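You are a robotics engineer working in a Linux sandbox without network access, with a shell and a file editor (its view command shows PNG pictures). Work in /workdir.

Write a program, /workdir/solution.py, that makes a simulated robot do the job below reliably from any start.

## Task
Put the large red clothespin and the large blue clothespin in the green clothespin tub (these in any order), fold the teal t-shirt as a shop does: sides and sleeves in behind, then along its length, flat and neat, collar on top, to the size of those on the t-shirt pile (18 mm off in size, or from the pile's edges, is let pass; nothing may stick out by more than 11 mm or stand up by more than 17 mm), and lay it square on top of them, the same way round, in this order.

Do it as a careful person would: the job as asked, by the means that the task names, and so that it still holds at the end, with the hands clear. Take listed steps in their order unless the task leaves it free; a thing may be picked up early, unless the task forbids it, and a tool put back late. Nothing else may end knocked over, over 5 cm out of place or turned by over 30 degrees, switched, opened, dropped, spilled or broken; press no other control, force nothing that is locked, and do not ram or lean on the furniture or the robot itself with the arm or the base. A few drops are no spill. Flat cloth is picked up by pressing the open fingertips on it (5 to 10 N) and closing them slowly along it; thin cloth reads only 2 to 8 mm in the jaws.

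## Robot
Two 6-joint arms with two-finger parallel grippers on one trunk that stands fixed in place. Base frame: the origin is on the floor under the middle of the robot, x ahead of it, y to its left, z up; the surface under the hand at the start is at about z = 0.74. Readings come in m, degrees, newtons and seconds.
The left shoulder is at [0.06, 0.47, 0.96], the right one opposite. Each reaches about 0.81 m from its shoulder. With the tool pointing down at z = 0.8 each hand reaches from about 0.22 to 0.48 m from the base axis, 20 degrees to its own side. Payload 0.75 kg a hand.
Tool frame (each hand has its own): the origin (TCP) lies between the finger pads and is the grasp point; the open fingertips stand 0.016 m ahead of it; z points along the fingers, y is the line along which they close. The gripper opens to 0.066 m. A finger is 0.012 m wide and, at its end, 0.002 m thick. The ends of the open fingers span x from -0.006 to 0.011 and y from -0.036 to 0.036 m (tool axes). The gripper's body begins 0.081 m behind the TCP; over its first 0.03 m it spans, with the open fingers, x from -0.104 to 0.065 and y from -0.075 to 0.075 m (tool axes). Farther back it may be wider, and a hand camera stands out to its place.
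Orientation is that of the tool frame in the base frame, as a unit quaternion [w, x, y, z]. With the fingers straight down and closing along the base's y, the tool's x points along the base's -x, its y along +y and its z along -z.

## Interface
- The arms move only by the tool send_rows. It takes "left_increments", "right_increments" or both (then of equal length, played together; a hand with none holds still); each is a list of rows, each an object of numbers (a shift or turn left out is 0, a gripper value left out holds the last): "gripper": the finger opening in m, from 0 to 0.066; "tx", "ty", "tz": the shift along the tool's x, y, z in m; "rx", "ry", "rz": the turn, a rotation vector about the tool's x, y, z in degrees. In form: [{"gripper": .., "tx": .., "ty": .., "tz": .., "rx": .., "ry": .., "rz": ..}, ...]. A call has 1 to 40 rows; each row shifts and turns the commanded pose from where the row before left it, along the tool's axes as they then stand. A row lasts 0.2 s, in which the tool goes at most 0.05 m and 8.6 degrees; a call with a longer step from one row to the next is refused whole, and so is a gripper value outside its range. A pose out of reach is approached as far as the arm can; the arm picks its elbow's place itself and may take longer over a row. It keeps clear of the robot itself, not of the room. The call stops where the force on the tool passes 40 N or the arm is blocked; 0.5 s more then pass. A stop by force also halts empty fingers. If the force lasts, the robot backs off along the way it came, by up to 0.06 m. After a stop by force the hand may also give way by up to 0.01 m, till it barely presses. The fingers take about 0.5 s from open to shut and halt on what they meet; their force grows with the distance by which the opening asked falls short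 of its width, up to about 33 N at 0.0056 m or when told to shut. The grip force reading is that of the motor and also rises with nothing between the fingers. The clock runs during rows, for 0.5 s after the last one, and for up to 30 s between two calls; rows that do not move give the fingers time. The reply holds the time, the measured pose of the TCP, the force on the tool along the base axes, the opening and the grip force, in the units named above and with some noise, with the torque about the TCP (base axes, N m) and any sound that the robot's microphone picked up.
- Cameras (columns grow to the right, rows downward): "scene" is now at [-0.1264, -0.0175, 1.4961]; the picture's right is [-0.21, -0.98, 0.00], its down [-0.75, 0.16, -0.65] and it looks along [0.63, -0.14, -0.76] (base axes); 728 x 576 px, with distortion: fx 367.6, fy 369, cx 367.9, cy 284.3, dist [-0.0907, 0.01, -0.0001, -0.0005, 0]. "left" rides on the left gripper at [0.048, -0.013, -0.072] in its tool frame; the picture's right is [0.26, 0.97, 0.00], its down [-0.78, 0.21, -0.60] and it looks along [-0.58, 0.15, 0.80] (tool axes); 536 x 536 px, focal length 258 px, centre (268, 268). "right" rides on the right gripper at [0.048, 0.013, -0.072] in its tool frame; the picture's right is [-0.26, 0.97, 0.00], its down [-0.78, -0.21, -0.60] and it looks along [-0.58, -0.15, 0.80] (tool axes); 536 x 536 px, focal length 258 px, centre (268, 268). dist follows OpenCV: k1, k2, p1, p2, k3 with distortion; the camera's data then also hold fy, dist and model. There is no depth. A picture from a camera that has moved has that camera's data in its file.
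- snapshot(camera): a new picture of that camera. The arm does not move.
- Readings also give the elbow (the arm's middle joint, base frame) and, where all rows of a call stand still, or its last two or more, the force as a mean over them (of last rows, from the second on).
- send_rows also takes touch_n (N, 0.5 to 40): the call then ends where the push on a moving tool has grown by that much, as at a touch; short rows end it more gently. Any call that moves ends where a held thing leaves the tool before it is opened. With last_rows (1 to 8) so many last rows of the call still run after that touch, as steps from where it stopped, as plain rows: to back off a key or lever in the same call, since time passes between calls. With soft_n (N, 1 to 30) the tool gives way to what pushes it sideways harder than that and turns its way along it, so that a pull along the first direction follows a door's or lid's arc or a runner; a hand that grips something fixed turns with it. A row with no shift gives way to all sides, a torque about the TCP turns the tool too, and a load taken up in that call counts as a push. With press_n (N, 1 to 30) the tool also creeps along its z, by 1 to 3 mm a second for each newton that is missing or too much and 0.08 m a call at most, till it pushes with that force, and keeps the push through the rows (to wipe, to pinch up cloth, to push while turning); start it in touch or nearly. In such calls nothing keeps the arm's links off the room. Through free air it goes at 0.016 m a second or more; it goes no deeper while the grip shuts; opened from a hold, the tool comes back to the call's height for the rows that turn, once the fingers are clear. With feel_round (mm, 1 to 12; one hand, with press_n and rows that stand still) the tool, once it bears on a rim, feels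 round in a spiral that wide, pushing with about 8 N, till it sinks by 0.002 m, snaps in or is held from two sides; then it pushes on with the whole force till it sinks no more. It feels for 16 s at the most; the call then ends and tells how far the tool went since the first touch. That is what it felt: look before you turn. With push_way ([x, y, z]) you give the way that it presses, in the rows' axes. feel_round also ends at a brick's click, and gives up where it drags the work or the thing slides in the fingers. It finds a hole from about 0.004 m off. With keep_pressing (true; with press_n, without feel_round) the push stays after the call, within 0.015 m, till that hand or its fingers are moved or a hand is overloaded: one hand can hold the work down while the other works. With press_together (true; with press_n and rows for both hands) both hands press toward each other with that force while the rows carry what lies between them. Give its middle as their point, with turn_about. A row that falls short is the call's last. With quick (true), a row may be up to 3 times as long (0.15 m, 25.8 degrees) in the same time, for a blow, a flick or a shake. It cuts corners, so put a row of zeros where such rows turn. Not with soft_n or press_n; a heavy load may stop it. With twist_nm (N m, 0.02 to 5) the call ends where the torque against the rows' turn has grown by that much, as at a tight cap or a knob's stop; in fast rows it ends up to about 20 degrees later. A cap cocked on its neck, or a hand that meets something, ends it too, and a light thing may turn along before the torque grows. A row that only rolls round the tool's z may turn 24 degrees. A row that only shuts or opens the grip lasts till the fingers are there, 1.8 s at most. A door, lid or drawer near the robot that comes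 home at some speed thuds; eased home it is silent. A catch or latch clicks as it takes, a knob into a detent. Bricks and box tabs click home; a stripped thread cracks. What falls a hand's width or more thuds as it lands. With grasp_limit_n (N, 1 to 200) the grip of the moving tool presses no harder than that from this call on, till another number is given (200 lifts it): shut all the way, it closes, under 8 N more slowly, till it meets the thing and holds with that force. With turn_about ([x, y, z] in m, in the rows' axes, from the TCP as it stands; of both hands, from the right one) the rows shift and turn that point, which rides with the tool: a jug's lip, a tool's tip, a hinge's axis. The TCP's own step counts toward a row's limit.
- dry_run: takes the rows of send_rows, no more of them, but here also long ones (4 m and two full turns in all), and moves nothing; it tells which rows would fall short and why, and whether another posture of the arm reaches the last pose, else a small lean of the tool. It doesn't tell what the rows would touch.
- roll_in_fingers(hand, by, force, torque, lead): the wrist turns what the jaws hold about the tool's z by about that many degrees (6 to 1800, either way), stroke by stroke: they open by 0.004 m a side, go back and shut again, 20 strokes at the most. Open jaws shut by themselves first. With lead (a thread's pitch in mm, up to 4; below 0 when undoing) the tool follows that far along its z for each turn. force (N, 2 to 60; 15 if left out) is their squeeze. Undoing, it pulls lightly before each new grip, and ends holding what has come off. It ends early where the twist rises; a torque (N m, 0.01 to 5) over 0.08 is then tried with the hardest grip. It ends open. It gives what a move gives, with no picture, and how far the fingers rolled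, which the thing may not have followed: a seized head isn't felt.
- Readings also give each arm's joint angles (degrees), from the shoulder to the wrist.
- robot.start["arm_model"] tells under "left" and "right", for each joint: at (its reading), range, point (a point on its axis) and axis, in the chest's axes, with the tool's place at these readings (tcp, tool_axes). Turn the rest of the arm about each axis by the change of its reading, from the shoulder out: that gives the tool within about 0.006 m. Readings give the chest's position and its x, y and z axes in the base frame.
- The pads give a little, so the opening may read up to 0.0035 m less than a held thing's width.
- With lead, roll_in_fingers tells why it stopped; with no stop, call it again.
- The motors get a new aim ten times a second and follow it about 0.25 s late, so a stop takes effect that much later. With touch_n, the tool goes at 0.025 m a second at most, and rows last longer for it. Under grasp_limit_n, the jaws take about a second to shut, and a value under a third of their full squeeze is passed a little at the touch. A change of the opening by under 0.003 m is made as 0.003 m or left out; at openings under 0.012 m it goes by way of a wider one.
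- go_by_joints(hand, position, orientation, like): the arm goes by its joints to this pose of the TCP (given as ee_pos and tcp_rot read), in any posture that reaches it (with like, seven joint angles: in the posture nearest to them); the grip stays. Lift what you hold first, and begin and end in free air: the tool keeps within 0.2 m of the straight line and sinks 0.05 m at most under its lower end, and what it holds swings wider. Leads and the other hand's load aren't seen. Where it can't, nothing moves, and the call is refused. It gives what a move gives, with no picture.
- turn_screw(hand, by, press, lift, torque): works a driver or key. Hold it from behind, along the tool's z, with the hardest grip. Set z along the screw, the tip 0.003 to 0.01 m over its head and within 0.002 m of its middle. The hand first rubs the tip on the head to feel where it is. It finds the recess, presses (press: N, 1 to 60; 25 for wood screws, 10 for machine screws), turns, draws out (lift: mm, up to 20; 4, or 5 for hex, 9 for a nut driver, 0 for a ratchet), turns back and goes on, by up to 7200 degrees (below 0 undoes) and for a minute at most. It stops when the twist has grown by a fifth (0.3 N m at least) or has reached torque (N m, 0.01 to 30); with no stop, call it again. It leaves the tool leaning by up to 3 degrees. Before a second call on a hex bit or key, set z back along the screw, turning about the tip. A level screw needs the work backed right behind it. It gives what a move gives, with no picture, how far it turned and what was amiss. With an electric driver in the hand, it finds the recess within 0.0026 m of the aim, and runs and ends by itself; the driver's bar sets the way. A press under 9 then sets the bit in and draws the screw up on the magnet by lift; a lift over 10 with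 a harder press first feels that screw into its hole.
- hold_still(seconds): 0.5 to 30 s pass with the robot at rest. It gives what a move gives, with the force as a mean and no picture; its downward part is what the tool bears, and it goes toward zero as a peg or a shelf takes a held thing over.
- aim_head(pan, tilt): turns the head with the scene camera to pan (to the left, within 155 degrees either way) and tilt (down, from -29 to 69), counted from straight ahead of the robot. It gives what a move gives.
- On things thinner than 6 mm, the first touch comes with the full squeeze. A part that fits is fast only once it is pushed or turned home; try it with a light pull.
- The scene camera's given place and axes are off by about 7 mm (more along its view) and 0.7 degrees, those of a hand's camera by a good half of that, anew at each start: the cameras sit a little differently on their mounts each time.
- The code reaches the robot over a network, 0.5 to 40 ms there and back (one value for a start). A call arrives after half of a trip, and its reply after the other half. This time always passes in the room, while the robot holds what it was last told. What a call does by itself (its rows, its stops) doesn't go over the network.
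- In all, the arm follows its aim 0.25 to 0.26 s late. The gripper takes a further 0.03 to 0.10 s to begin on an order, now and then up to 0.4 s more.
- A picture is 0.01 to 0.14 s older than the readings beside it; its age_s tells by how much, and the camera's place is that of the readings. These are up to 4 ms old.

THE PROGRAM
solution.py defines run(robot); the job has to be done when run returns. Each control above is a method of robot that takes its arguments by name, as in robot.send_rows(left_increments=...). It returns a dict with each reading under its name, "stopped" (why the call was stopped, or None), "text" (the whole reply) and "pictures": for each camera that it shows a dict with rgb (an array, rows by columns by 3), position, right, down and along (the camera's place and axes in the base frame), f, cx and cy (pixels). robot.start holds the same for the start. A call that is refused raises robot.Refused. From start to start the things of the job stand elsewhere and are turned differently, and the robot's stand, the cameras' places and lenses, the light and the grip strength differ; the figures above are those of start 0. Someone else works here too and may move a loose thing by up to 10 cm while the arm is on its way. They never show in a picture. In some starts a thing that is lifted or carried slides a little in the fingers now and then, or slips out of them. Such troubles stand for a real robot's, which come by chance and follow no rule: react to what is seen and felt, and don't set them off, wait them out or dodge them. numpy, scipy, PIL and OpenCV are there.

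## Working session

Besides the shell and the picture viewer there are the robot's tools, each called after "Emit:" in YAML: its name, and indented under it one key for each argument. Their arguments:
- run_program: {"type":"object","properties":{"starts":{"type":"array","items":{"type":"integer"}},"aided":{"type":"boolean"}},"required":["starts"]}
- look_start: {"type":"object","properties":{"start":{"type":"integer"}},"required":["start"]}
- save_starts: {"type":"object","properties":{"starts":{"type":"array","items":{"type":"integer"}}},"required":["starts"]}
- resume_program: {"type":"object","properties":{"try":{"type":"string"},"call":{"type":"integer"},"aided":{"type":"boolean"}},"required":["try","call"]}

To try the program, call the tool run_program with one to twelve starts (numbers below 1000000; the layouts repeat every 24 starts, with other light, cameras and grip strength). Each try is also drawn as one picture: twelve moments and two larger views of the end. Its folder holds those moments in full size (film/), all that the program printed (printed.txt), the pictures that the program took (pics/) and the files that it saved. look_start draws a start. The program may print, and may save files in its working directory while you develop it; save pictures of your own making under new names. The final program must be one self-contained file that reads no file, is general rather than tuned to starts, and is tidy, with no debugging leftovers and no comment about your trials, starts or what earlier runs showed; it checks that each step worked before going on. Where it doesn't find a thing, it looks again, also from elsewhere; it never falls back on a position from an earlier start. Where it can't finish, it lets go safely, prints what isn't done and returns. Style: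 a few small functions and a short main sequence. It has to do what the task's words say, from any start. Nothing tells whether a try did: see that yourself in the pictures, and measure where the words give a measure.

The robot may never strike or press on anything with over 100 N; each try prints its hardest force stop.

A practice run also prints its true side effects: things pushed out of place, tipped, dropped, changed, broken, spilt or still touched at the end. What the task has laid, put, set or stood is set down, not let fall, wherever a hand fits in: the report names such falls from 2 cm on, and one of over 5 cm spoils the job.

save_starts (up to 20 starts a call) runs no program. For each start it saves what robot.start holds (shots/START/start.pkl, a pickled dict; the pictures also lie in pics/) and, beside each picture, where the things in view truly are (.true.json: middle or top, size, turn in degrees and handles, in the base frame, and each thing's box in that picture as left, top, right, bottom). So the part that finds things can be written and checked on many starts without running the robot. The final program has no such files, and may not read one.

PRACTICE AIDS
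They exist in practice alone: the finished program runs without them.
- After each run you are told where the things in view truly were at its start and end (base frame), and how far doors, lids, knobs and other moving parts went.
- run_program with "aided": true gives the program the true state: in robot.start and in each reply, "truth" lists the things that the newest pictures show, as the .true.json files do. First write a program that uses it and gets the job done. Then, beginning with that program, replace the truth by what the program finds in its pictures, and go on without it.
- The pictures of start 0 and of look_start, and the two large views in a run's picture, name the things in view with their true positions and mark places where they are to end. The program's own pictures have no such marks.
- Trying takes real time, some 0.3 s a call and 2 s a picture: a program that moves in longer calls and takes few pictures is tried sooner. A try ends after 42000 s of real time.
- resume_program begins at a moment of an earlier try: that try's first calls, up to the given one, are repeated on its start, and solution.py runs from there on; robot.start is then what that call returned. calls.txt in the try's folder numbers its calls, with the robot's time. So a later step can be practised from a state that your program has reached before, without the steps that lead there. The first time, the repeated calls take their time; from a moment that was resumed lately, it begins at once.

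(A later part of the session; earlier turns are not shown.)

Emit:
run_program:
  aided: true
  starts: [0,1,3,4,5,6,7,10,15,16,17,23]

```text
start 0: the program ran to its end; ended at 191 s after 101 calls; force stops 5, the hardest at 57 N; side effects: tee pile was pushed out of place; picture: runs/019_start0/film.png
truly, at the start (base frame, m): large red clothespin middle [0.292, 0.067, 0.748], turned 167.0 degrees; peg tub top [0.553, 0.215, 0.744], turned -64.0 degrees; large blue clothespin middle [0.448, 0.064, 0.748], turned -96.0 degrees; teal t-shirt middle [0.483, -0.173, 0.768], its own corners (two of the hem, then the upper outer ends) [[0.485, -0.216, 0.743], [0.425, -0.2, 0.741], [0.506, -0.033, 0.741], [0.524, -0.251, 0.745]], the middle of its top edge [0.539, -0.223, 0.742], 22% lying open
truly, at the end (base frame, m): large red clothespin middle [0.647, 0.414, 0.752], turned 116.0 degrees; peg tub top [0.66, 0.418, 0.744], turned -65.0 degrees; large blue clothespin middle [0.669, 0.427, 0.752], turned -64.0 degrees; teal t-shirt middle [0.402, -0.01, 0.753], its own corners (two of the hem, then the upper outer ends) [[0.434, 0.225, 0.742], [0.337, 0.22, 0.742], [0.438, -0.086, 0.741], [0.397, -0.136, 0.767]], the middle of its top edge [0.372, -0.15, 0.764], 46% lying open; folded orange t-shirt middle [0.449, -0.267, 0.771], turned -104.0 degrees; folded yellow t-shirt middle [0.456, -0.265, 0.75], turned -100.0 degrees; red shop towel middle [0.623, 0.676, 0.758], its own corners [[0.579, 0.685, 0.741], [0.543, 0.618, 0.755], [0.661, 0.527, 0.742], [0.641, 0.803, 0.741]], 33% lying open; green clothespin tub middle [0.66, 0.418, 0.76], turned -65.0 degrees

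start 1: the program ran to its end; ended at 205 s after 111 calls; force stops 0; side effects: tee pile was pushed out of place; picture: runs/019_start1/film.png
truly, at the start (base frame, m): large red clothespin middle [0.439, 0.055, 0.748], turned -58.0 degrees; peg tub top [0.531, 0.215, 0.744], turned -55.0 degrees; large blue clothespin middle [0.288, 0.086, 0.748], turned -112.0 degrees; teal t-shirt middle [0.479, -0.22, 0.768], its own corners (two of the hem, then the upper outer ends) [[0.495, -0.26, 0.743], [0.433, -0.265, 0.741], [0.455, -0.08, 0.741], [0.543, -0.28, 0.745]], the middle of its top edge [0.549, -0.249, 0.742], 22% lying open; green clothespin tub middle [0.531, 0.215, 0.76], turned -55.0 degrees
truly, at the end (base frame, m): large red clothespin middle [0.649, 0.415, 0.752], turned -57.0 degrees; peg tub top [0.659, 0.421, 0.744], turned -58.0 degrees; large blue clothespin middle [0.673, 0.428, 0.752], turned -63.0 degrees; teal t-shirt middle [0.418, -0.163, 0.778], its own corners (two of the hem, then the upper outer ends) [[0.215, -0.078, 0.741], [0.237, -0.264, 0.741], [0.485, -0.25, 0.788], [0.456, -0.089, 0.782]], the middle of its top edge [0.597, -0.167, 0.742], 53% lying open; red shop towel middle [0.623, 0.677, 0.758], its own corners [[0.579, 0.685, 0.741], [0.543, 0.618, 0.755], [0.661, 0.528, 0.742], [0.64, 0.804, 0.741]], 33% lying open; green clothespin tub middle [0.659, 0.421, 0.76], turned -58.0 degrees

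start 3: the program crashed; ended at 135 s after 70 calls; force stops 0; side effects: none; picture: runs/019_start3/film.png
truly, at the start (base frame, m): large red clothespin middle [0.242, 0.277, 0.748], turned 79.0 degrees; peg tub top [0.46, 0.087, 0.744], turned -106.0 degrees; large blue clothespin middle [0.314, 0.074, 0.748], turned -57.0 degrees; teal t-shirt middle [0.303, -0.173, 0.768], its own corners (two of the hem, then the upper outer ends) [[0.307, -0.215, 0.743], [0.246, -0.203, 0.741], [0.317, -0.031, 0.741], [0.348, -0.248, 0.745]], the middle of its top edge [0.362, -0.219, 0.742], 22% lying open; green clothespin tub middle [0.46, 0.087, 0.76], turned -106.0 degrees
truly, at the end (base frame, m): large red clothespin middle [0.632, 0.431, 0.752], turned 78.0 degrees; peg tub top [0.65, 0.428, 0.744], turned -104.0 degrees; large blue clothespin middle [0.665, 0.419, 0.752], turned -109.0 degrees; teal t-shirt middle [0.498, 0.072, 0.748], its own corners (two of the hem, then the upper outer ends) [[0.738, -0.046, 0.751], [0.71, 0.236, 0.742], [0.362, 0.214, 0.741], [0.43, -0.1, 0.741]], the middle of its top edge [0.287, 0.063, 0.742], 75% lying open; folded orange t-shirt middle [0.424, -0.512, 0.771], turned -78.0 degrees; folded yellow t-shirt middle [0.435, -0.499, 0.75], turned -80.0 degrees; red shop towel middle [0.523, 0.676, 0.758], its own corners [[0.479, 0.685, 0.741], [0.443, 0.618, 0.755], [0.561, 0.527, 0.742], [0.541, 0.803, 0.741]], 33% lying open; green clothespin tub middle [0.65, 0.428, 0.76], turned -104.0 degrees
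Traceback (most recent call last):
  File "solution.py", line 554, in run
    pic = z_fold(A, pic, near + 0.205, y0)
  File "solution.py", line 434, in z_fold
    pic = A.snap(tag='strip'); widths(pic, y0)
                               ~~~~~~^^^^^^^^^
  File "solution.py", line 420, in widths
    us = np.arange(0.10, 0.35, 0.02); line = np.polyfit(us, [C[abs(U - u) < 0.004, 0].max() for u in us], 1)
                                                             ~~~~~~~~~~~~~~~~~~~~~~~~~~~~^^
ValueError: zero-size array to reduction operation maximum which has no identity

start 4: the program ran to its end; ended at 259 s after 155 calls; force stops 3, the hardest at 53 N; side effects: tee pile was pushed out of place; tee is still touched; picture: runs/019_start4/film.png
truly, at the start (base frame, m): large red clothespin middle [0.302, 0.197, 0.748], turned -70.0 degrees; peg tub top [0.554, 0.218, 0.744], turned -124.0 degrees; large blue clothespin middle [0.381, 0.116, 0.748], turned -107.0 degrees; teal t-shirt middle [0.47, -0.106, 0.768], its own corners (two of the hem, then the upper outer ends) [[0.484, -0.146, 0.743], [0.422, -0.149, 0.741], [0.45, 0.035, 0.741], [0.532, -0.168, 0.745]], the middle of its top edge [0.538, -0.137, 0.742], 22% lying open; green clothespin tub middle [0.554, 0.218, 0.76], turned -124.0 degrees
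truly, at the end (base frame, m): large red clothespin middle [0.667, 0.409, 0.752], turned 59.0 degrees; peg tub top [0.661, 0.429, 0.744], turned -125.0 degrees; large blue clothespin middle [0.644, 0.431, 0.752], turned 55.0 degrees; teal t-shirt middle [0.395, 0.019, 0.754], its own corners (two of the hem, then the upper outer ends) [[0.466, 0.123, 0.742], [0.402, -0.101, 0.742], [0.383, -0.155, 0.76], [0.364, 0.113, 0.749]], the middle of its top edge [0.359, 0.097, 0.771], 29% lying open; folded orange t-shirt middle [0.406, -0.33, 0.771], turned -74.0 degrees; folded yellow t-shirt middle [0.416, -0.326, 0.75], turned -74.0 degrees

start 5: the program ran to its end; ended at 212 s after 114 calls; force stops 0; side effects: tee pile was pushed out of place; picture: runs/019_start5/film.png
truly, at the start (base frame, m): large red clothespin middle [0.282, 0.29, 0.748], turned 41.0 degrees; peg tub top [0.544, 0.256, 0.744], turned -117.0 degrees; large blue clothespin middle [0.383, 0.234, 0.748], turned 91.0 degrees; teal t-shirt middle [0.474, -0.177, 0.768], its own corners (two of the hem, then the upper outer ends) [[0.494, -0.216, 0.743], [0.433, -0.227, 0.741], [0.435, -0.04, 0.741], [0.544, -0.231, 0.745]], the middle of its top edge [0.546, -0.199, 0.742], 22% lying open; green clothespin tub middle [0.544, 0.256, 0.76], turned -117.0 degrees
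truly, at the end (base frame, m): large red clothespin middle [0.669, 0.42, 0.752], turned 73.0 degrees; peg tub top [0.658, 0.43, 0.744], turned -112.0 degrees; large blue clothespin middle [0.644, 0.441, 0.752], turned -106.0 degrees; teal t-shirt middle [0.385, -0.053, 0.78], its own corners (two of the hem, then the upper outer ends) [[0.484, 0.083, 0.748], [0.229, -0.008, 0.743], [0.395, -0.161, 0.791], [0.326, -0.037, 0.741]], the middle of its top edge [0.476, -0.158, 0.788], 26% lying open; folded orange t-shirt middle [0.403, -0.162, 0.771], turned -71.0 degrees; folded yellow t-shirt middle [0.413, -0.158, 0.75], turned -72.0 degrees; green clothespin tub middle [0.658, 0.43, 0.76], turned -112.0 degrees

start 6: the program ran to its end; ended at 187 s after 104 calls; force stops 0; side effects: tee pile was pushed out of place; picture: runs/019_start6/film.png
truly, at the start (base frame, m): large red clothespin middle [0.328, 0.131, 0.748], turned -88.0 degrees; peg tub top [0.586, 0.096, 0.744], turned -123.0 degrees; large blue clothespin middle [0.397, 0.208, 0.748], turned 88.0 degrees; teal t-shirt middle [0.536, -0.2, 0.768], its own corners (two of the hem, then the upper outer ends) [[0.551, -0.24, 0.743], [0.489, -0.244, 0.741], [0.513, -0.059, 0.741], [0.599, -0.261, 0.745]], the middle of its top edge [0.605, -0.229, 0.742], 22% lying open; green clothespin tub middle [0.586, 0.096, 0.76], turned -123.0 degrees
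truly, at the end (base frame, m): large red clothespin middle [0.663, 0.352, 0.752], turned -102.0 degrees; peg tub top [0.664, 0.36, 0.744], turned -114.0 degrees; large blue clothespin middle [0.684, 0.37, 0.752], turned 74.0 degrees; teal t-shirt middle [0.414, -0.427, 0.804], its own corners (two of the hem, then the upper outer ends) [[0.34, -0.375, 0.746], [0.341, -0.38, 0.751], [0.436, -0.473, 0.786], [0.482, -0.455, 0.787]], the middle of its top edge [0.508, -0.34, 0.782], 23% lying open; folded orange t-shirt middle [0.458, -0.458, 0.771], turned -80.0 degrees; folded yellow t-shirt middle [0.473, -0.454, 0.75], turned -78.0 degrees; green clothespin tub middle [0.664, 0.36, 0.76], turned -114.0 degrees

start 7: the program ran to its end; ended at 165 s after 87 calls; force stops 0; side effects: tee pile was pushed out of place; tee is still touched; picture: runs/019_start7/film.png
truly, at the start (base frame, m): large red clothespin middle [0.332, 0.145, 0.748], turned -72.0 degrees; peg tub top [0.534, 0.153, 0.744], turned -73.0 degrees; large blue clothespin middle [0.422, 0.123, 0.748], turned -74.0 degrees; teal t-shirt middle [0.521, -0.183, 0.768], its own corners (two of the hem, then the upper outer ends) [[0.517, -0.226, 0.743], [0.46, -0.202, 0.741], [0.564, -0.047, 0.741], [0.551, -0.266, 0.745]], the middle of its top edge [0.57, -0.241, 0.742], 22% lying open; green clothespin tub middle [0.534, 0.153, 0.76], turned -73.0 degrees
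truly, at the end (base frame, m): teal t-shirt middle [0.297, 0.143, 0.738], its own corners (two of the hem, then the upper outer ends) [[0.438, 0.215, 0.742], [0.316, 0.22, 0.741], [0.272, 0.075, 0.742], [0.252, 0.142, 0.706]], the middle of its top edge [0.26, 0.146, 0.616], 23% lying open; folded orange t-shirt middle [0.462, -0.181, 0.771], turned -82.0 degrees; folded yellow t-shirt middle [0.473, -0.177, 0.75], turned -81.0 degrees; green clothespin tub middle [0.662, 0.418, 0.76], turned -73.0 degrees

start 10: the program ran to its end; ended at 213 s after 108 calls; force stops 0; side effects: tee pile was pushed out of place; tee is still touched; picture: runs/019_start10/film.png
truly, at the start (base frame, m): large red clothespin middle [0.302, 0.21, 0.748], turned 15.0 degrees; peg tub top [0.465, 0.265, 0.744], turned -108.0 degrees; large blue clothespin middle [0.263, 0.338, 0.748], turned -114.0 degrees; teal t-shirt middle [0.438, 0.036, 0.768], its own corners (two of the hem, then the upper outer ends) [[0.453, -0.004, 0.743], [0.392, -0.008, 0.741], [0.415, 0.177, 0.741], [0.502, -0.025, 0.745]], the middle of its top edge [0.507, 0.007, 0.742], 22% lying open; green clothespin tub middle [0.465, 0.265, 0.76], turned -108.0 degrees
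truly, at the end (base frame, m): large red clothespin middle [0.648, 0.43, 0.752], turned -109.0 degrees; peg tub top [0.661, 0.424, 0.744], turned -110.0 degrees; large blue clothespin middle [0.674, 0.417, 0.752], turned -109.0 degrees; teal t-shirt middle [0.323, -0.15, 0.792], its own corners (two of the hem, then the upper outer ends) [[0.341, -0.03, 0.75], [0.219, -0.128, 0.741], [0.408, -0.217, 0.782], [0.245, -0.096, 0.822]], the middle of its top edge [0.482, -0.119, 0.758], 33% lying open; folded orange t-shirt middle [0.351, -0.178, 0.771], turned -73.0 degrees; folded yellow t-shirt middle [0.358, -0.175, 0.75], turned -74.0 degrees; green clothespin tub middle [0.661, 0.424, 0.76], turned -110.0 degrees

start 15: the program ran to its end; ended at 222 s after 111 calls; force stops 1, the hardest at 40 N; side effects: tee pile was pushed out of place; picture: runs/019_start15/film.png
truly, at the start (base frame, m): large red clothespin middle [0.319, 0.225, 0.748], turned 55.0 degrees; peg tub top [0.564, 0.336, 0.744], turned -108.0 degrees; large blue clothespin middle [0.446, 0.231, 0.748], turned -133.0 degrees; teal t-shirt middle [0.472, 0.031, 0.768], its own corners (two of the hem, then the upper outer ends) [[0.46, -0.011, 0.743], [0.408, 0.024, 0.741], [0.54, 0.156, 0.741], [0.485, -0.057, 0.745]], the middle of its top edge [0.509, -0.035, 0.742], 22% lying open; green clothespin tub middle [0.564, 0.336, 0.76], turned -108.0 degrees
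truly, at the end (base frame, m): large red clothespin middle [0.671, 0.417, 0.752], turned -110.0 degrees; peg tub top [0.661, 0.432, 0.744], turned -109.0 degrees; large blue clothespin middle [0.646, 0.435, 0.752], turned -113.0 degrees; teal t-shirt middle [0.346, -0.119, 0.786], its own corners (two of the hem, then the upper outer ends) [[0.371, 0.085, 0.746], [0.381, -0.046, 0.745], [0.414, -0.21, 0.782], [0.374, -0.175, 0.782]], the middle of its top edge [0.46, -0.153, 0.783], 28% lying open; folded orange t-shirt middle [0.37, -0.187, 0.771], turned -71.0 degrees; folded yellow t-shirt middle [0.379, -0.186, 0.75], turned -73.0 degrees; green clothespin tub middle [0.661, 0.432, 0.76], turned -109.0 degrees

start 16: the program ran to its end; ended at 206 s after 106 calls; force stops 0; side effects: tee pile was pushed out of place; picture: runs/019_start16/film.png
truly, at the start (base frame, m): large red clothespin middle [0.306, 0.103, 0.748], turned -55.0 degrees; peg tub top [0.532, 0.129, 0.744], turned -114.0 degrees; large blue clothespin middle [0.276, 0.222, 0.748], turned -95.0 degrees; teal t-shirt middle [0.512, -0.122, 0.768], its own corners (two of the hem, then the upper outer ends) [[0.531, -0.161, 0.743], [0.47, -0.171, 0.741], [0.474, 0.015, 0.741], [0.582, -0.176, 0.745]], the middle of its top edge [0.584, -0.144, 0.742], 22% lying open; green clothespin tub middle [0.532, 0.129, 0.76], turned -114.0 degrees
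truly, at the end (base frame, m): large red clothespin middle [0.632, 0.415, 0.752], turned -102.0 degrees; peg tub top [0.659, 0.42, 0.744], turned -111.0 degrees; large blue clothespin middle [0.662, 0.411, 0.752], turned -111.0 degrees; teal t-shirt middle [0.407, -0.158, 0.777], its own corners (two of the hem, then the upper outer ends) [[0.185, -0.126, 0.701], [0.203, -0.191, 0.742], [0.48, -0.192, 0.782], [0.508, -0.036, 0.741]], the middle of its top edge [0.594, -0.174, 0.742], 46% lying open; folded orange t-shirt middle [0.369, -0.18, 0.771], turned -80.0 degrees; green clothespin tub middle [0.659, 0.42, 0.76], turned -111.0 degrees; red shop towel middle [0.623, 0.726, 0.758], its own corners [[0.579, 0.735, 0.741], [0.543, 0.668, 0.755], [0.661, 0.577, 0.742], [0.641, 0.853, 0.741]], 33% lying open

start 17: the program ran to its end; ended at 178 s after 88 calls; force stops 0; side effects: tee pile was pushed out of place; tee is still touched; picture: runs/019_start17/film.png
truly, at the start (base frame, m): large red clothespin middle [0.462, 0.135, 0.748], turned -122.0 degrees; peg tub top [0.576, 0.312, 0.744], turned -96.0 degrees; large blue clothespin middle [0.405, 0.284, 0.748], turned -122.0 degrees; teal t-shirt middle [0.501, -0.026, 0.768], its own corners (two of the hem, then the upper outer ends) [[0.498, -0.07, 0.743], [0.44, -0.048, 0.741], [0.538, 0.111, 0.741], [0.533, -0.109, 0.745]], the middle of its top edge [0.551, -0.082, 0.742], 22% lying open; green clothespin tub middle [0.576, 0.312, 0.76], turned -96.0 degrees
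truly, at the end (base frame, m): large red clothespin middle [0.643, 0.42, 0.752], turned -96.0 degrees; peg tub top [0.661, 0.424, 0.744], turned -98.0 degrees; large blue clothespin middle [0.667, 0.429, 0.752], turned 86.0 degrees; teal t-shirt middle [0.33, 0.146, 0.76], its own corners (two of the hem, then the upper outer ends) [[0.413, 0.238, 0.742], [0.278, 0.158, 0.741], [0.297, 0.093, 0.748], [0.307, 0.082, 0.764]], the middle of its top edge [0.245, 0.049, 0.728], 22% lying open; folded orange t-shirt middle [0.4, -0.177, 0.771], turned -78.0 degrees; folded yellow t-shirt middle [0.411, -0.174, 0.75], turned -78.0 degrees; green clothespin tub middle [0.661, 0.424, 0.76], turned -98.0 degrees

start 23: the program ran to its end; ended at 202 s after 111 calls; force stops 0; side effects: tee pile was pushed out of place; picture: runs/019_start23/film.png
truly, at the start (base frame, m): large red clothespin middle [0.294, 0.342, 0.748], turned 132.0 degrees; peg tub top [0.463, 0.253, 0.744], turned -93.0 degrees; large blue clothespin middle [0.272, 0.241, 0.748], turned -86.0 degrees; teal t-shirt middle [0.488, -0.028, 0.768], its own corners (two of the hem, then the upper outer ends) [[0.483, -0.071, 0.743], [0.426, -0.045, 0.741], [0.535, 0.107, 0.741], [0.515, -0.112, 0.745]], the middle of its top edge [0.535, -0.087, 0.742], 22% lying open; green clothespin tub middle [0.463, 0.253, 0.76], turned -93.0 degrees
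truly, at the end (base frame, m): large red clothespin middle [0.646, 0.429, 0.752], turned 86.0 degrees; peg tub top [0.664, 0.426, 0.744], turned -94.0 degrees; large blue clothespin middle [0.671, 0.424, 0.752], turned -107.0 degrees; teal t-shirt middle [0.35, -0.067, 0.786], its own corners (two of the hem, then the upper outer ends) [[0.415, 0.037, 0.745], [0.33, -0.057, 0.747], [0.358, -0.155, 0.782], [0.388, -0.123, 0.782]], the middle of its top edge [0.391, -0.163, 0.783], 21% lying open; folded orange t-shirt middle [0.415, -0.166, 0.771], turned -75.0 degrees; folded yellow t-shirt middle [0.425, -0.163, 0.75], turned -75.0 degrees; green clothespin tub middle [0.664, 0.426, 0.76], turned -94.0 degrees
```

```bash
cd /workdir; OUT=/tmp/a.png COLS=6 python3 dev/crop.py 19 0,1,4,5,6,7 strip,tuck,M1,M2,M3,pack 170 510 120 420 0.92;  OUT=/tmp/b.png COLS=6 python3 dev/crop.py 19 10,15,16,17,23 strip,tuck,M1,M2,M3,pack 170 510 120 420 0.92; cat dev/crop.py; cat dev/view.py
```

```text
"""crop.py run starts tags u0 u1 v0 v1 scale"""
import sys,os; sys.path.insert(0,'/workdir/dev')
from view import *
run=sys.argv[1]; starts=sys.argv[2].split(','); tags=sys.argv[3].split(','); u0,u1,v0,v1=map(int,sys.argv[4:8]); k=float(sys.argv[8])
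if starts==['all']: starts=sorted([d.split('start')[-1] for d in glob.glob(f'/workdir/runs/{run}_start*')],key=int)
ims=[]
for s in starts:
    for t in tags:
        p=tagged(f'/workdir/runs/{run}_start{s}',t)
        im=np.zeros((v1-v0,u1-u0,3),np.uint8) if p is None else np.clip(p['rgb'][v0:v1,u0:u1]/p['white']*225,0,255).astype(np.uint8)
        im=cv2.resize(im,None,fx=k,fy=k,interpolation=cv2.INTER_CUBIC if k>1 else cv2.INTER_AREA); cv2.putText(im,s+' '+t,(3,13),0,0.45,(255,0,0),1,cv2.LINE_AA); ims.append(im[:,:,::-1])
cols=int(os.environ.get('COLS',0)) or len(tags)
while len(ims)%cols: ims.append(np.zeros_like(ims[0]))
cv2.imwrite(os.environ.get('OUT','/tmp/m.png'),np.vstack([np.hstack(ims[k:k+cols]) for k in range(0,len(ims),cols)]))
"""view.py run starts tags [x0 x1 y0 y1 res z]: top views of tagged pictures, one row a start"""
import sys, glob, os; sys.path.insert(0,'/workdir/dev')
from cam import *
def tagged(d,t):
    f=f'{d}/tag_{t}.npz'
    if not os.path.exists(f): return None
    return {k:(v if v.ndim else float(v)) for k,v in np.load(f).items()}
def panel(d,t,box):
    x0,x1,y0,y1,res,z=box; raw=t.startswith('@'); p=tagged(d,t.lstrip('@'))
    H,W=len(np.arange(x1,x0,-res)),len(np.arange(y1,y0,-res))
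    if p is None: return np.zeros((H,W,3),np.uint8)
    if raw:
        im=p['rgb']
        if im.shape[1]>600: im=im[20:450,150:650]
        im=cv2.resize(im,(W,H),interpolation=cv2.INTER_AREA)
    else:
        im=ortho(p,z,x0,x1,y0,y1,res)
        for x in np.arange(-1,1.01,0.1):
            r=int(round((x1-x)/res)); c=int(round((y1-x)/res))
            if 0<=r<H: im[r,::6]=(255,0,255)
            if 0<=c<W: im[::6,c]=(255,0,255)
    im=im.copy(); cv2.putText(im,d.split('start')[-1]+' '+t,(3,13),0,0.45,(0,0,0),1,cv2.LINE_AA)
    return im[:,:,::-1]
if __name__=='__main__':
    run=sys.argv[1]; starts=sys.argv[2].split(','); tags=sys.argv[3].split(',')
    box=[0.2,0.8,-0.33,0.33,0.0025,0.745]; cols=int(os.environ.get('COLS',0))
    for k,v in enumerate(sys.argv[4:]): box[k]=float(v)
    if starts==['all']: starts=sorted([d.split('start')[-1] for d in glob.glob(f'/workdir/runs/{run}_start*')],key=int)
    ims=[panel(f'/workdir/runs/{run}_start{s}',t,box) for s in starts for t in tags]
    cols=cols or len(tags)
    while len(ims)%cols: ims.append(np.zeros_like(ims[0]))
    cv2.imwrite('/tmp/m.png',np.vstack([np.hstack(ims[k:k+cols]) for k in range(0,len(ims),cols)]))
```

```bash
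cd /workdir; OUT=/tmp/a.png COLS=6 python3 dev/crop.py 019 0,1,4,5,6 strip,tuck,M1,M2,M3,pack 170 510 120 420 0.92;  OUT=/tmp/b.png COLS=6 python3 dev/crop.py 019 7,10,15,16,17,23 strip,tuck,M1,M2,M3,pack 170 510 120 420 0.92
```

```text
(no output)
```

View /tmp/a.png

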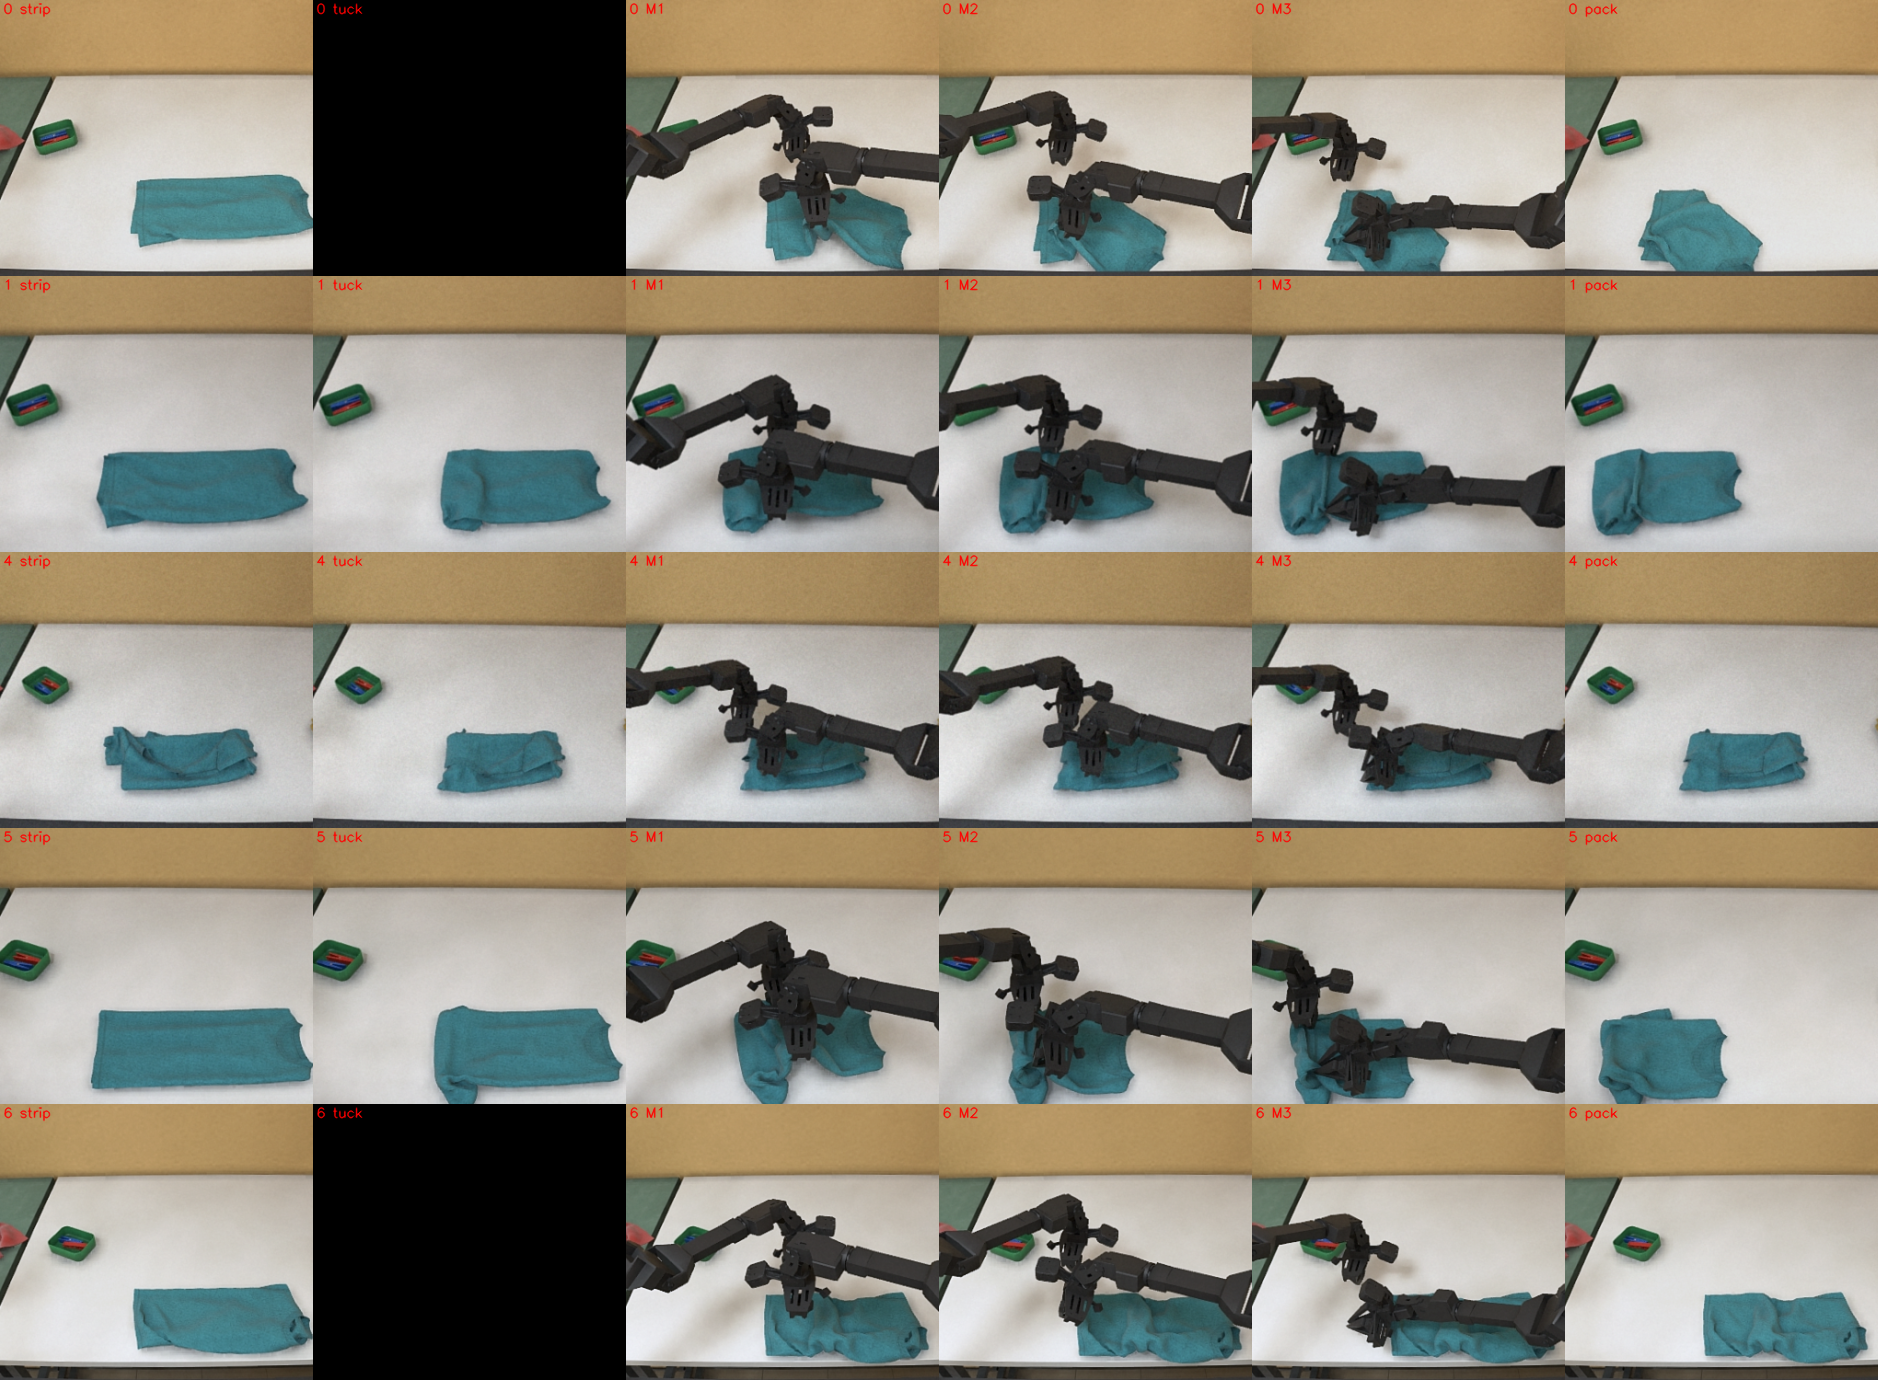

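View /tmp/b.png

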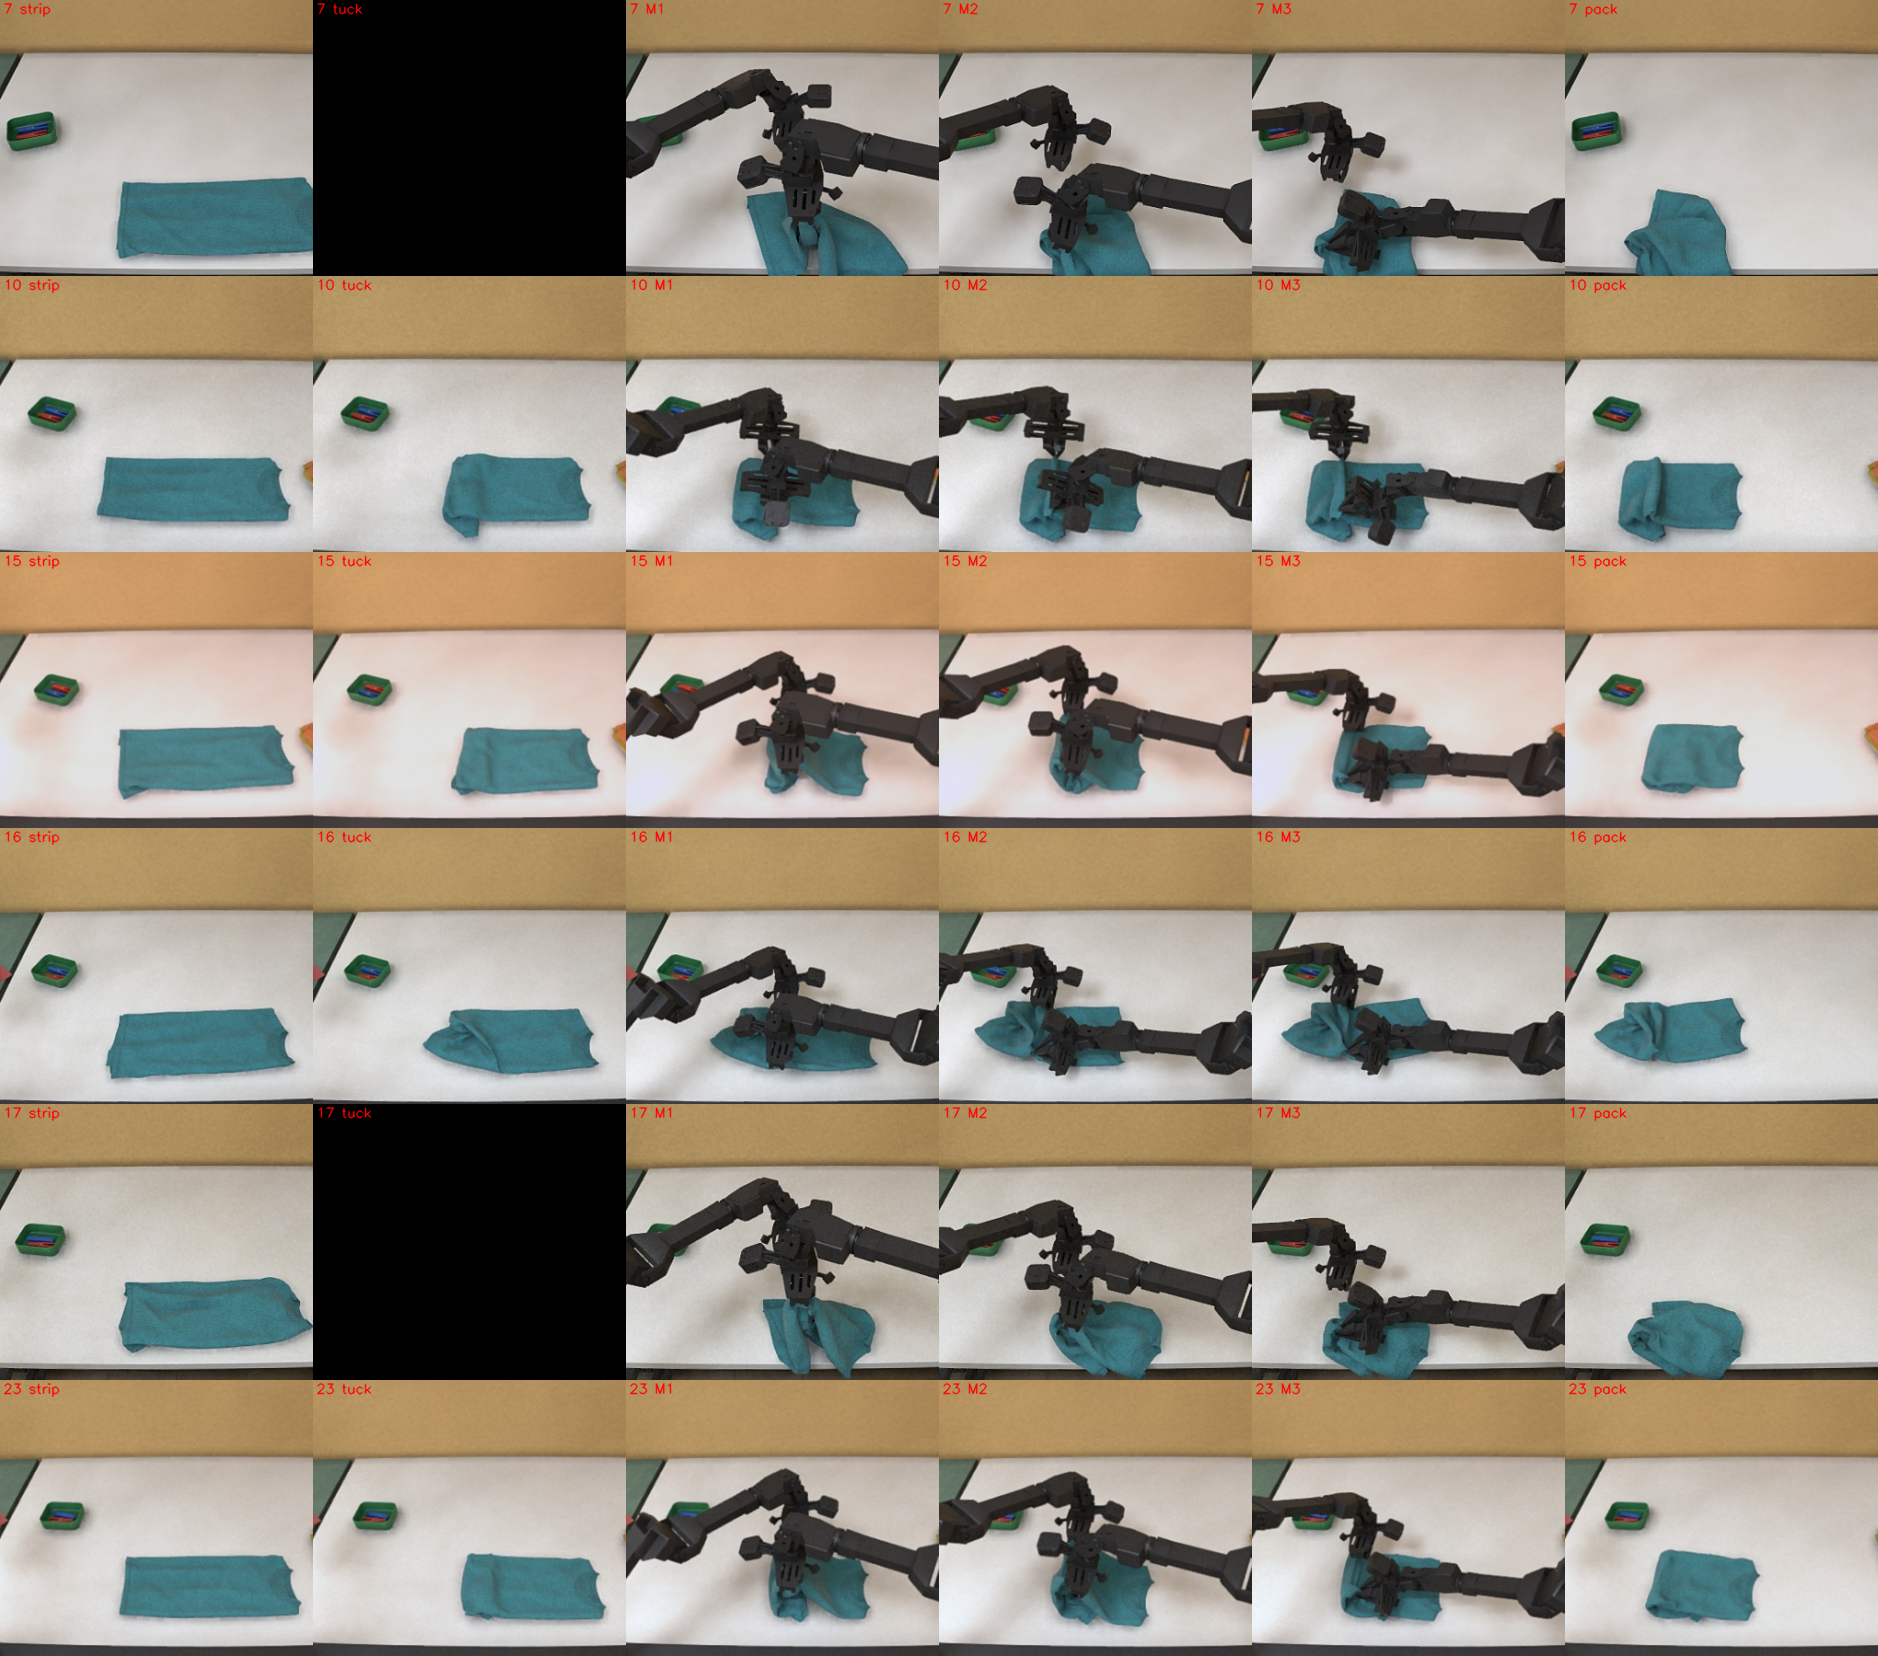

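```bash
cd /workdir; for s in 0 1 3 4 5 6 7 10 15 16 17 23; do echo "== $s $(grep -h variant runs/019_start$s/log.txt)"; grep -h -E "^(pinched|widths|packet)" runs/019_start$s/log.txt | cut -c1-110 | tr '\n' ';'; echo; done; OUT=/tmp/a.png COLS=6 python3 dev/crop.py 019 5,10,15,23 pack,up,hang0,laid0,end,Khang 230 570 120 420 0.92
```

```text
== 0 variant (0.125, 0, '', 'across', 0.09, 0.11, 'top')
pinched None [0.0058];pinched None [0.0041, 0.004];pinched None [0.0042, 0.0038];pinched Z0 [0.005, 0.0055];widths [0.178 0.2   0.192 0.196 0.193 0.191 0.189] far [0.047 0.489];pinched M [0.0, 0.0028];packet [0.404 0.235 0.   ] -118.996 0.101 0.317;pinched S [0.005, 0.0568];
== 1 variant (0.18, 0.1, 'along', 'across', 0.035, 0, 'side')
pinched None [0.0048];pinched None [0.0038, 0.0046];pinched None [0.0024, 0.0024];pinched Z0 [0.0046, 0.0048];widths [0.18  0.206 0.2   0.205 0.204 0.197 0.188] far [0.029 0.494];pinched K [0.0086, 0.0053];pinched M [0.0067, 0.005];packet [0.355 0.383 0.   ] -79.813 0.113 0.355;pinched S [0.0038, 0.0031];
== 3 variant (0.18, 0.1, 'across', 'across', 0.065, 0, 'top')
pinched None [0.0042];pinched None [0.0041, 0.0043];pinched None [0.0049, 0.0027];pinched Z0 [0.0043, 0.0];pinched Z1 [0.0036, 0.0];pinched Z2 [0.0, 0.0];
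== 4 variant (0.18, 0.1, 'along', 'deep', 0.035, 0, 'top')
pinched None [0.0045];pinched None [0.025, 0.0254];pinched None [0.025, 0.0235];pinched None [0.0274, 0.0285];pinched None [0.0254, 0.0235];pinched Z0 [0.0, 0.0024];pinched Z1 [0.0349, 0.0456];pinched Z2 [0.0051, 0.0018];widths [0.097 0.173 0.175 0.171 0.157 0.13  0.087] far [0.046 0.47 ];pinched K [0.0022, 0.0019];pinched M [0.0312, 0.0309];packet [0.388 0.157 0.   ] -90.852 0.088 0.32;pinched S [0.0, 0.0045];
== 5 variant (0.18, 0.1, 'across', 'deep', 0.065, 0, 'side')
pinched None [0.0066];pinched None [0.0037, 0.0022];pinched None [0.0046, 0.004];pinched Z0 [0.0046, 0.0044];widths [0.206 0.207 0.204 0.204 0.201 0.2   0.199] far [0.017 0.492];pinched K [0.0077, 0.0053];pinched M [0.0064, 0.0084];packet [0.456 0.249 0.   ] -112.778 0.11 0.314;pinched S [0.0246, 0.0037];
== 6 variant (0.125, 0, '', 'deep', 0.09, 0.11, 'side')
pinched None [0.0038];pinched None [0.0034, 0.0038];pinched None [0.0015, 0.0034];pinched Z0 [0.0042, 0.0042];widths [0.181 0.178 0.185 0.199 0.2   0.189 0.181] far [0.015 0.483];pinched M [0.0141, 0.0133];packet [0.366 0.12  0.   ] -85.819 0.091 0.412;pinched S [0.0255, 0.0038];
== 7 variant (0.13, 0, '', 'across', 0.07, 0.15, 'side')
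pinched None [0.0067];pinched None [0.003, 0.0051];pinched None [0.003, 0.0038];pinched Z0 [0.0046, 0.0054];widths [0.2   0.188 0.198 0.202 0.202 0.202 0.202] far [0.043 0.485];pinched M [0.0, 0.0046];packet [0.307 0.267 0.   ] -79.813 0.116 0.211;pinched S [0.003, 0.0];
== 10 variant (0.21, 0.11, 'along', 'along', 0.045, 0, 'top')
pinched None [0.0061];pinched None [0.0048, 0.002];pinched None [0.0048, 0.0048];pinched Z0 [0.0075, 0.0054];widths [0.179 0.185 0.193 0.195 0.195 0.197 0.195] far [0.001 0.493];pinched K [0.0088, 0.0037];pinched M [0.0071, 0.0065];packet [0.385 0.333 0.   ] -95.753 0.108 0.326;pinched S [0.0031, 0.0065];
== 15 variant (0.18, 0.1, 'along', 'across', 0.1, 0, 'side')
pinched None [0.008];pinched None [0.0046, 0.0027];pinched None [0.0049, 0.0046];pinched Z0 [0.0057, 0.0046];widths [0.154 0.218 0.201 0.207 0.202 0.2   0.199] far [0.031 0.492];pinched K [0.0076, 0.0046];pinched M [0.0068, 0.0072];packet [0.399 0.288 0.   ] -89.187 0.112 0.274;pinched S [0.0046, 0.0042];
== 16 variant (0.17, 0.09, 'along', 'across', 0.02, 0, 'top')
pinched None [0.0046];pinched None [0.0046, 0.0049];pinched None [0.0029, 0.002];pinched Z0 [0.0052, 0.0058];widths [0.201 0.203 0.201 0.2   0.2   0.195 0.192] far [0.048 0.48 ];pinched K [0.0078, 0.0];pinched M [0.007, 0.0075];packet [0.426 0.404 0.   ] -89.403 0.092 0.398;pinched S [0.0029, 0.0084];
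== 17 variant (0.13, 0, '', 'deep', 0.07, 0.15, 'top')
pinched None [0.0062];pinched None [0.004, 0.004];pinched None [0.004, 0.0];pinched None [0.0047, 0.0019];pinched Z0 [0.0047, 0.0047];widths [0.199 0.195 0.2   0.202 0.195 0.187 0.178] far [0.032 0.501];pinched M [0.0, 0.0062];packet [0.359 0.271 0.   ] -98.538 0.092 0.267;pinched S [0.0034, 0.0];
== 23 variant (0.18, 0.1, 'along', 'deep', 0.1, 0, 'side')
pinched None [0.0064];pinched None [0.0029, 0.0043];pinched None [0.0049, 0.0049];pinched Z0 [0.0061, 0.0049];widths [0.19  0.192 0.199 0.2   0.199 0.2   0.198] far [0.012 0.493];pinched K [0.0052, 0.0055];pinched M [0.0084, 0.011];packet [0.41  0.288 0.   ] -96.14 0.108 0.292;pinched S [0.0049, 0.0043];
```

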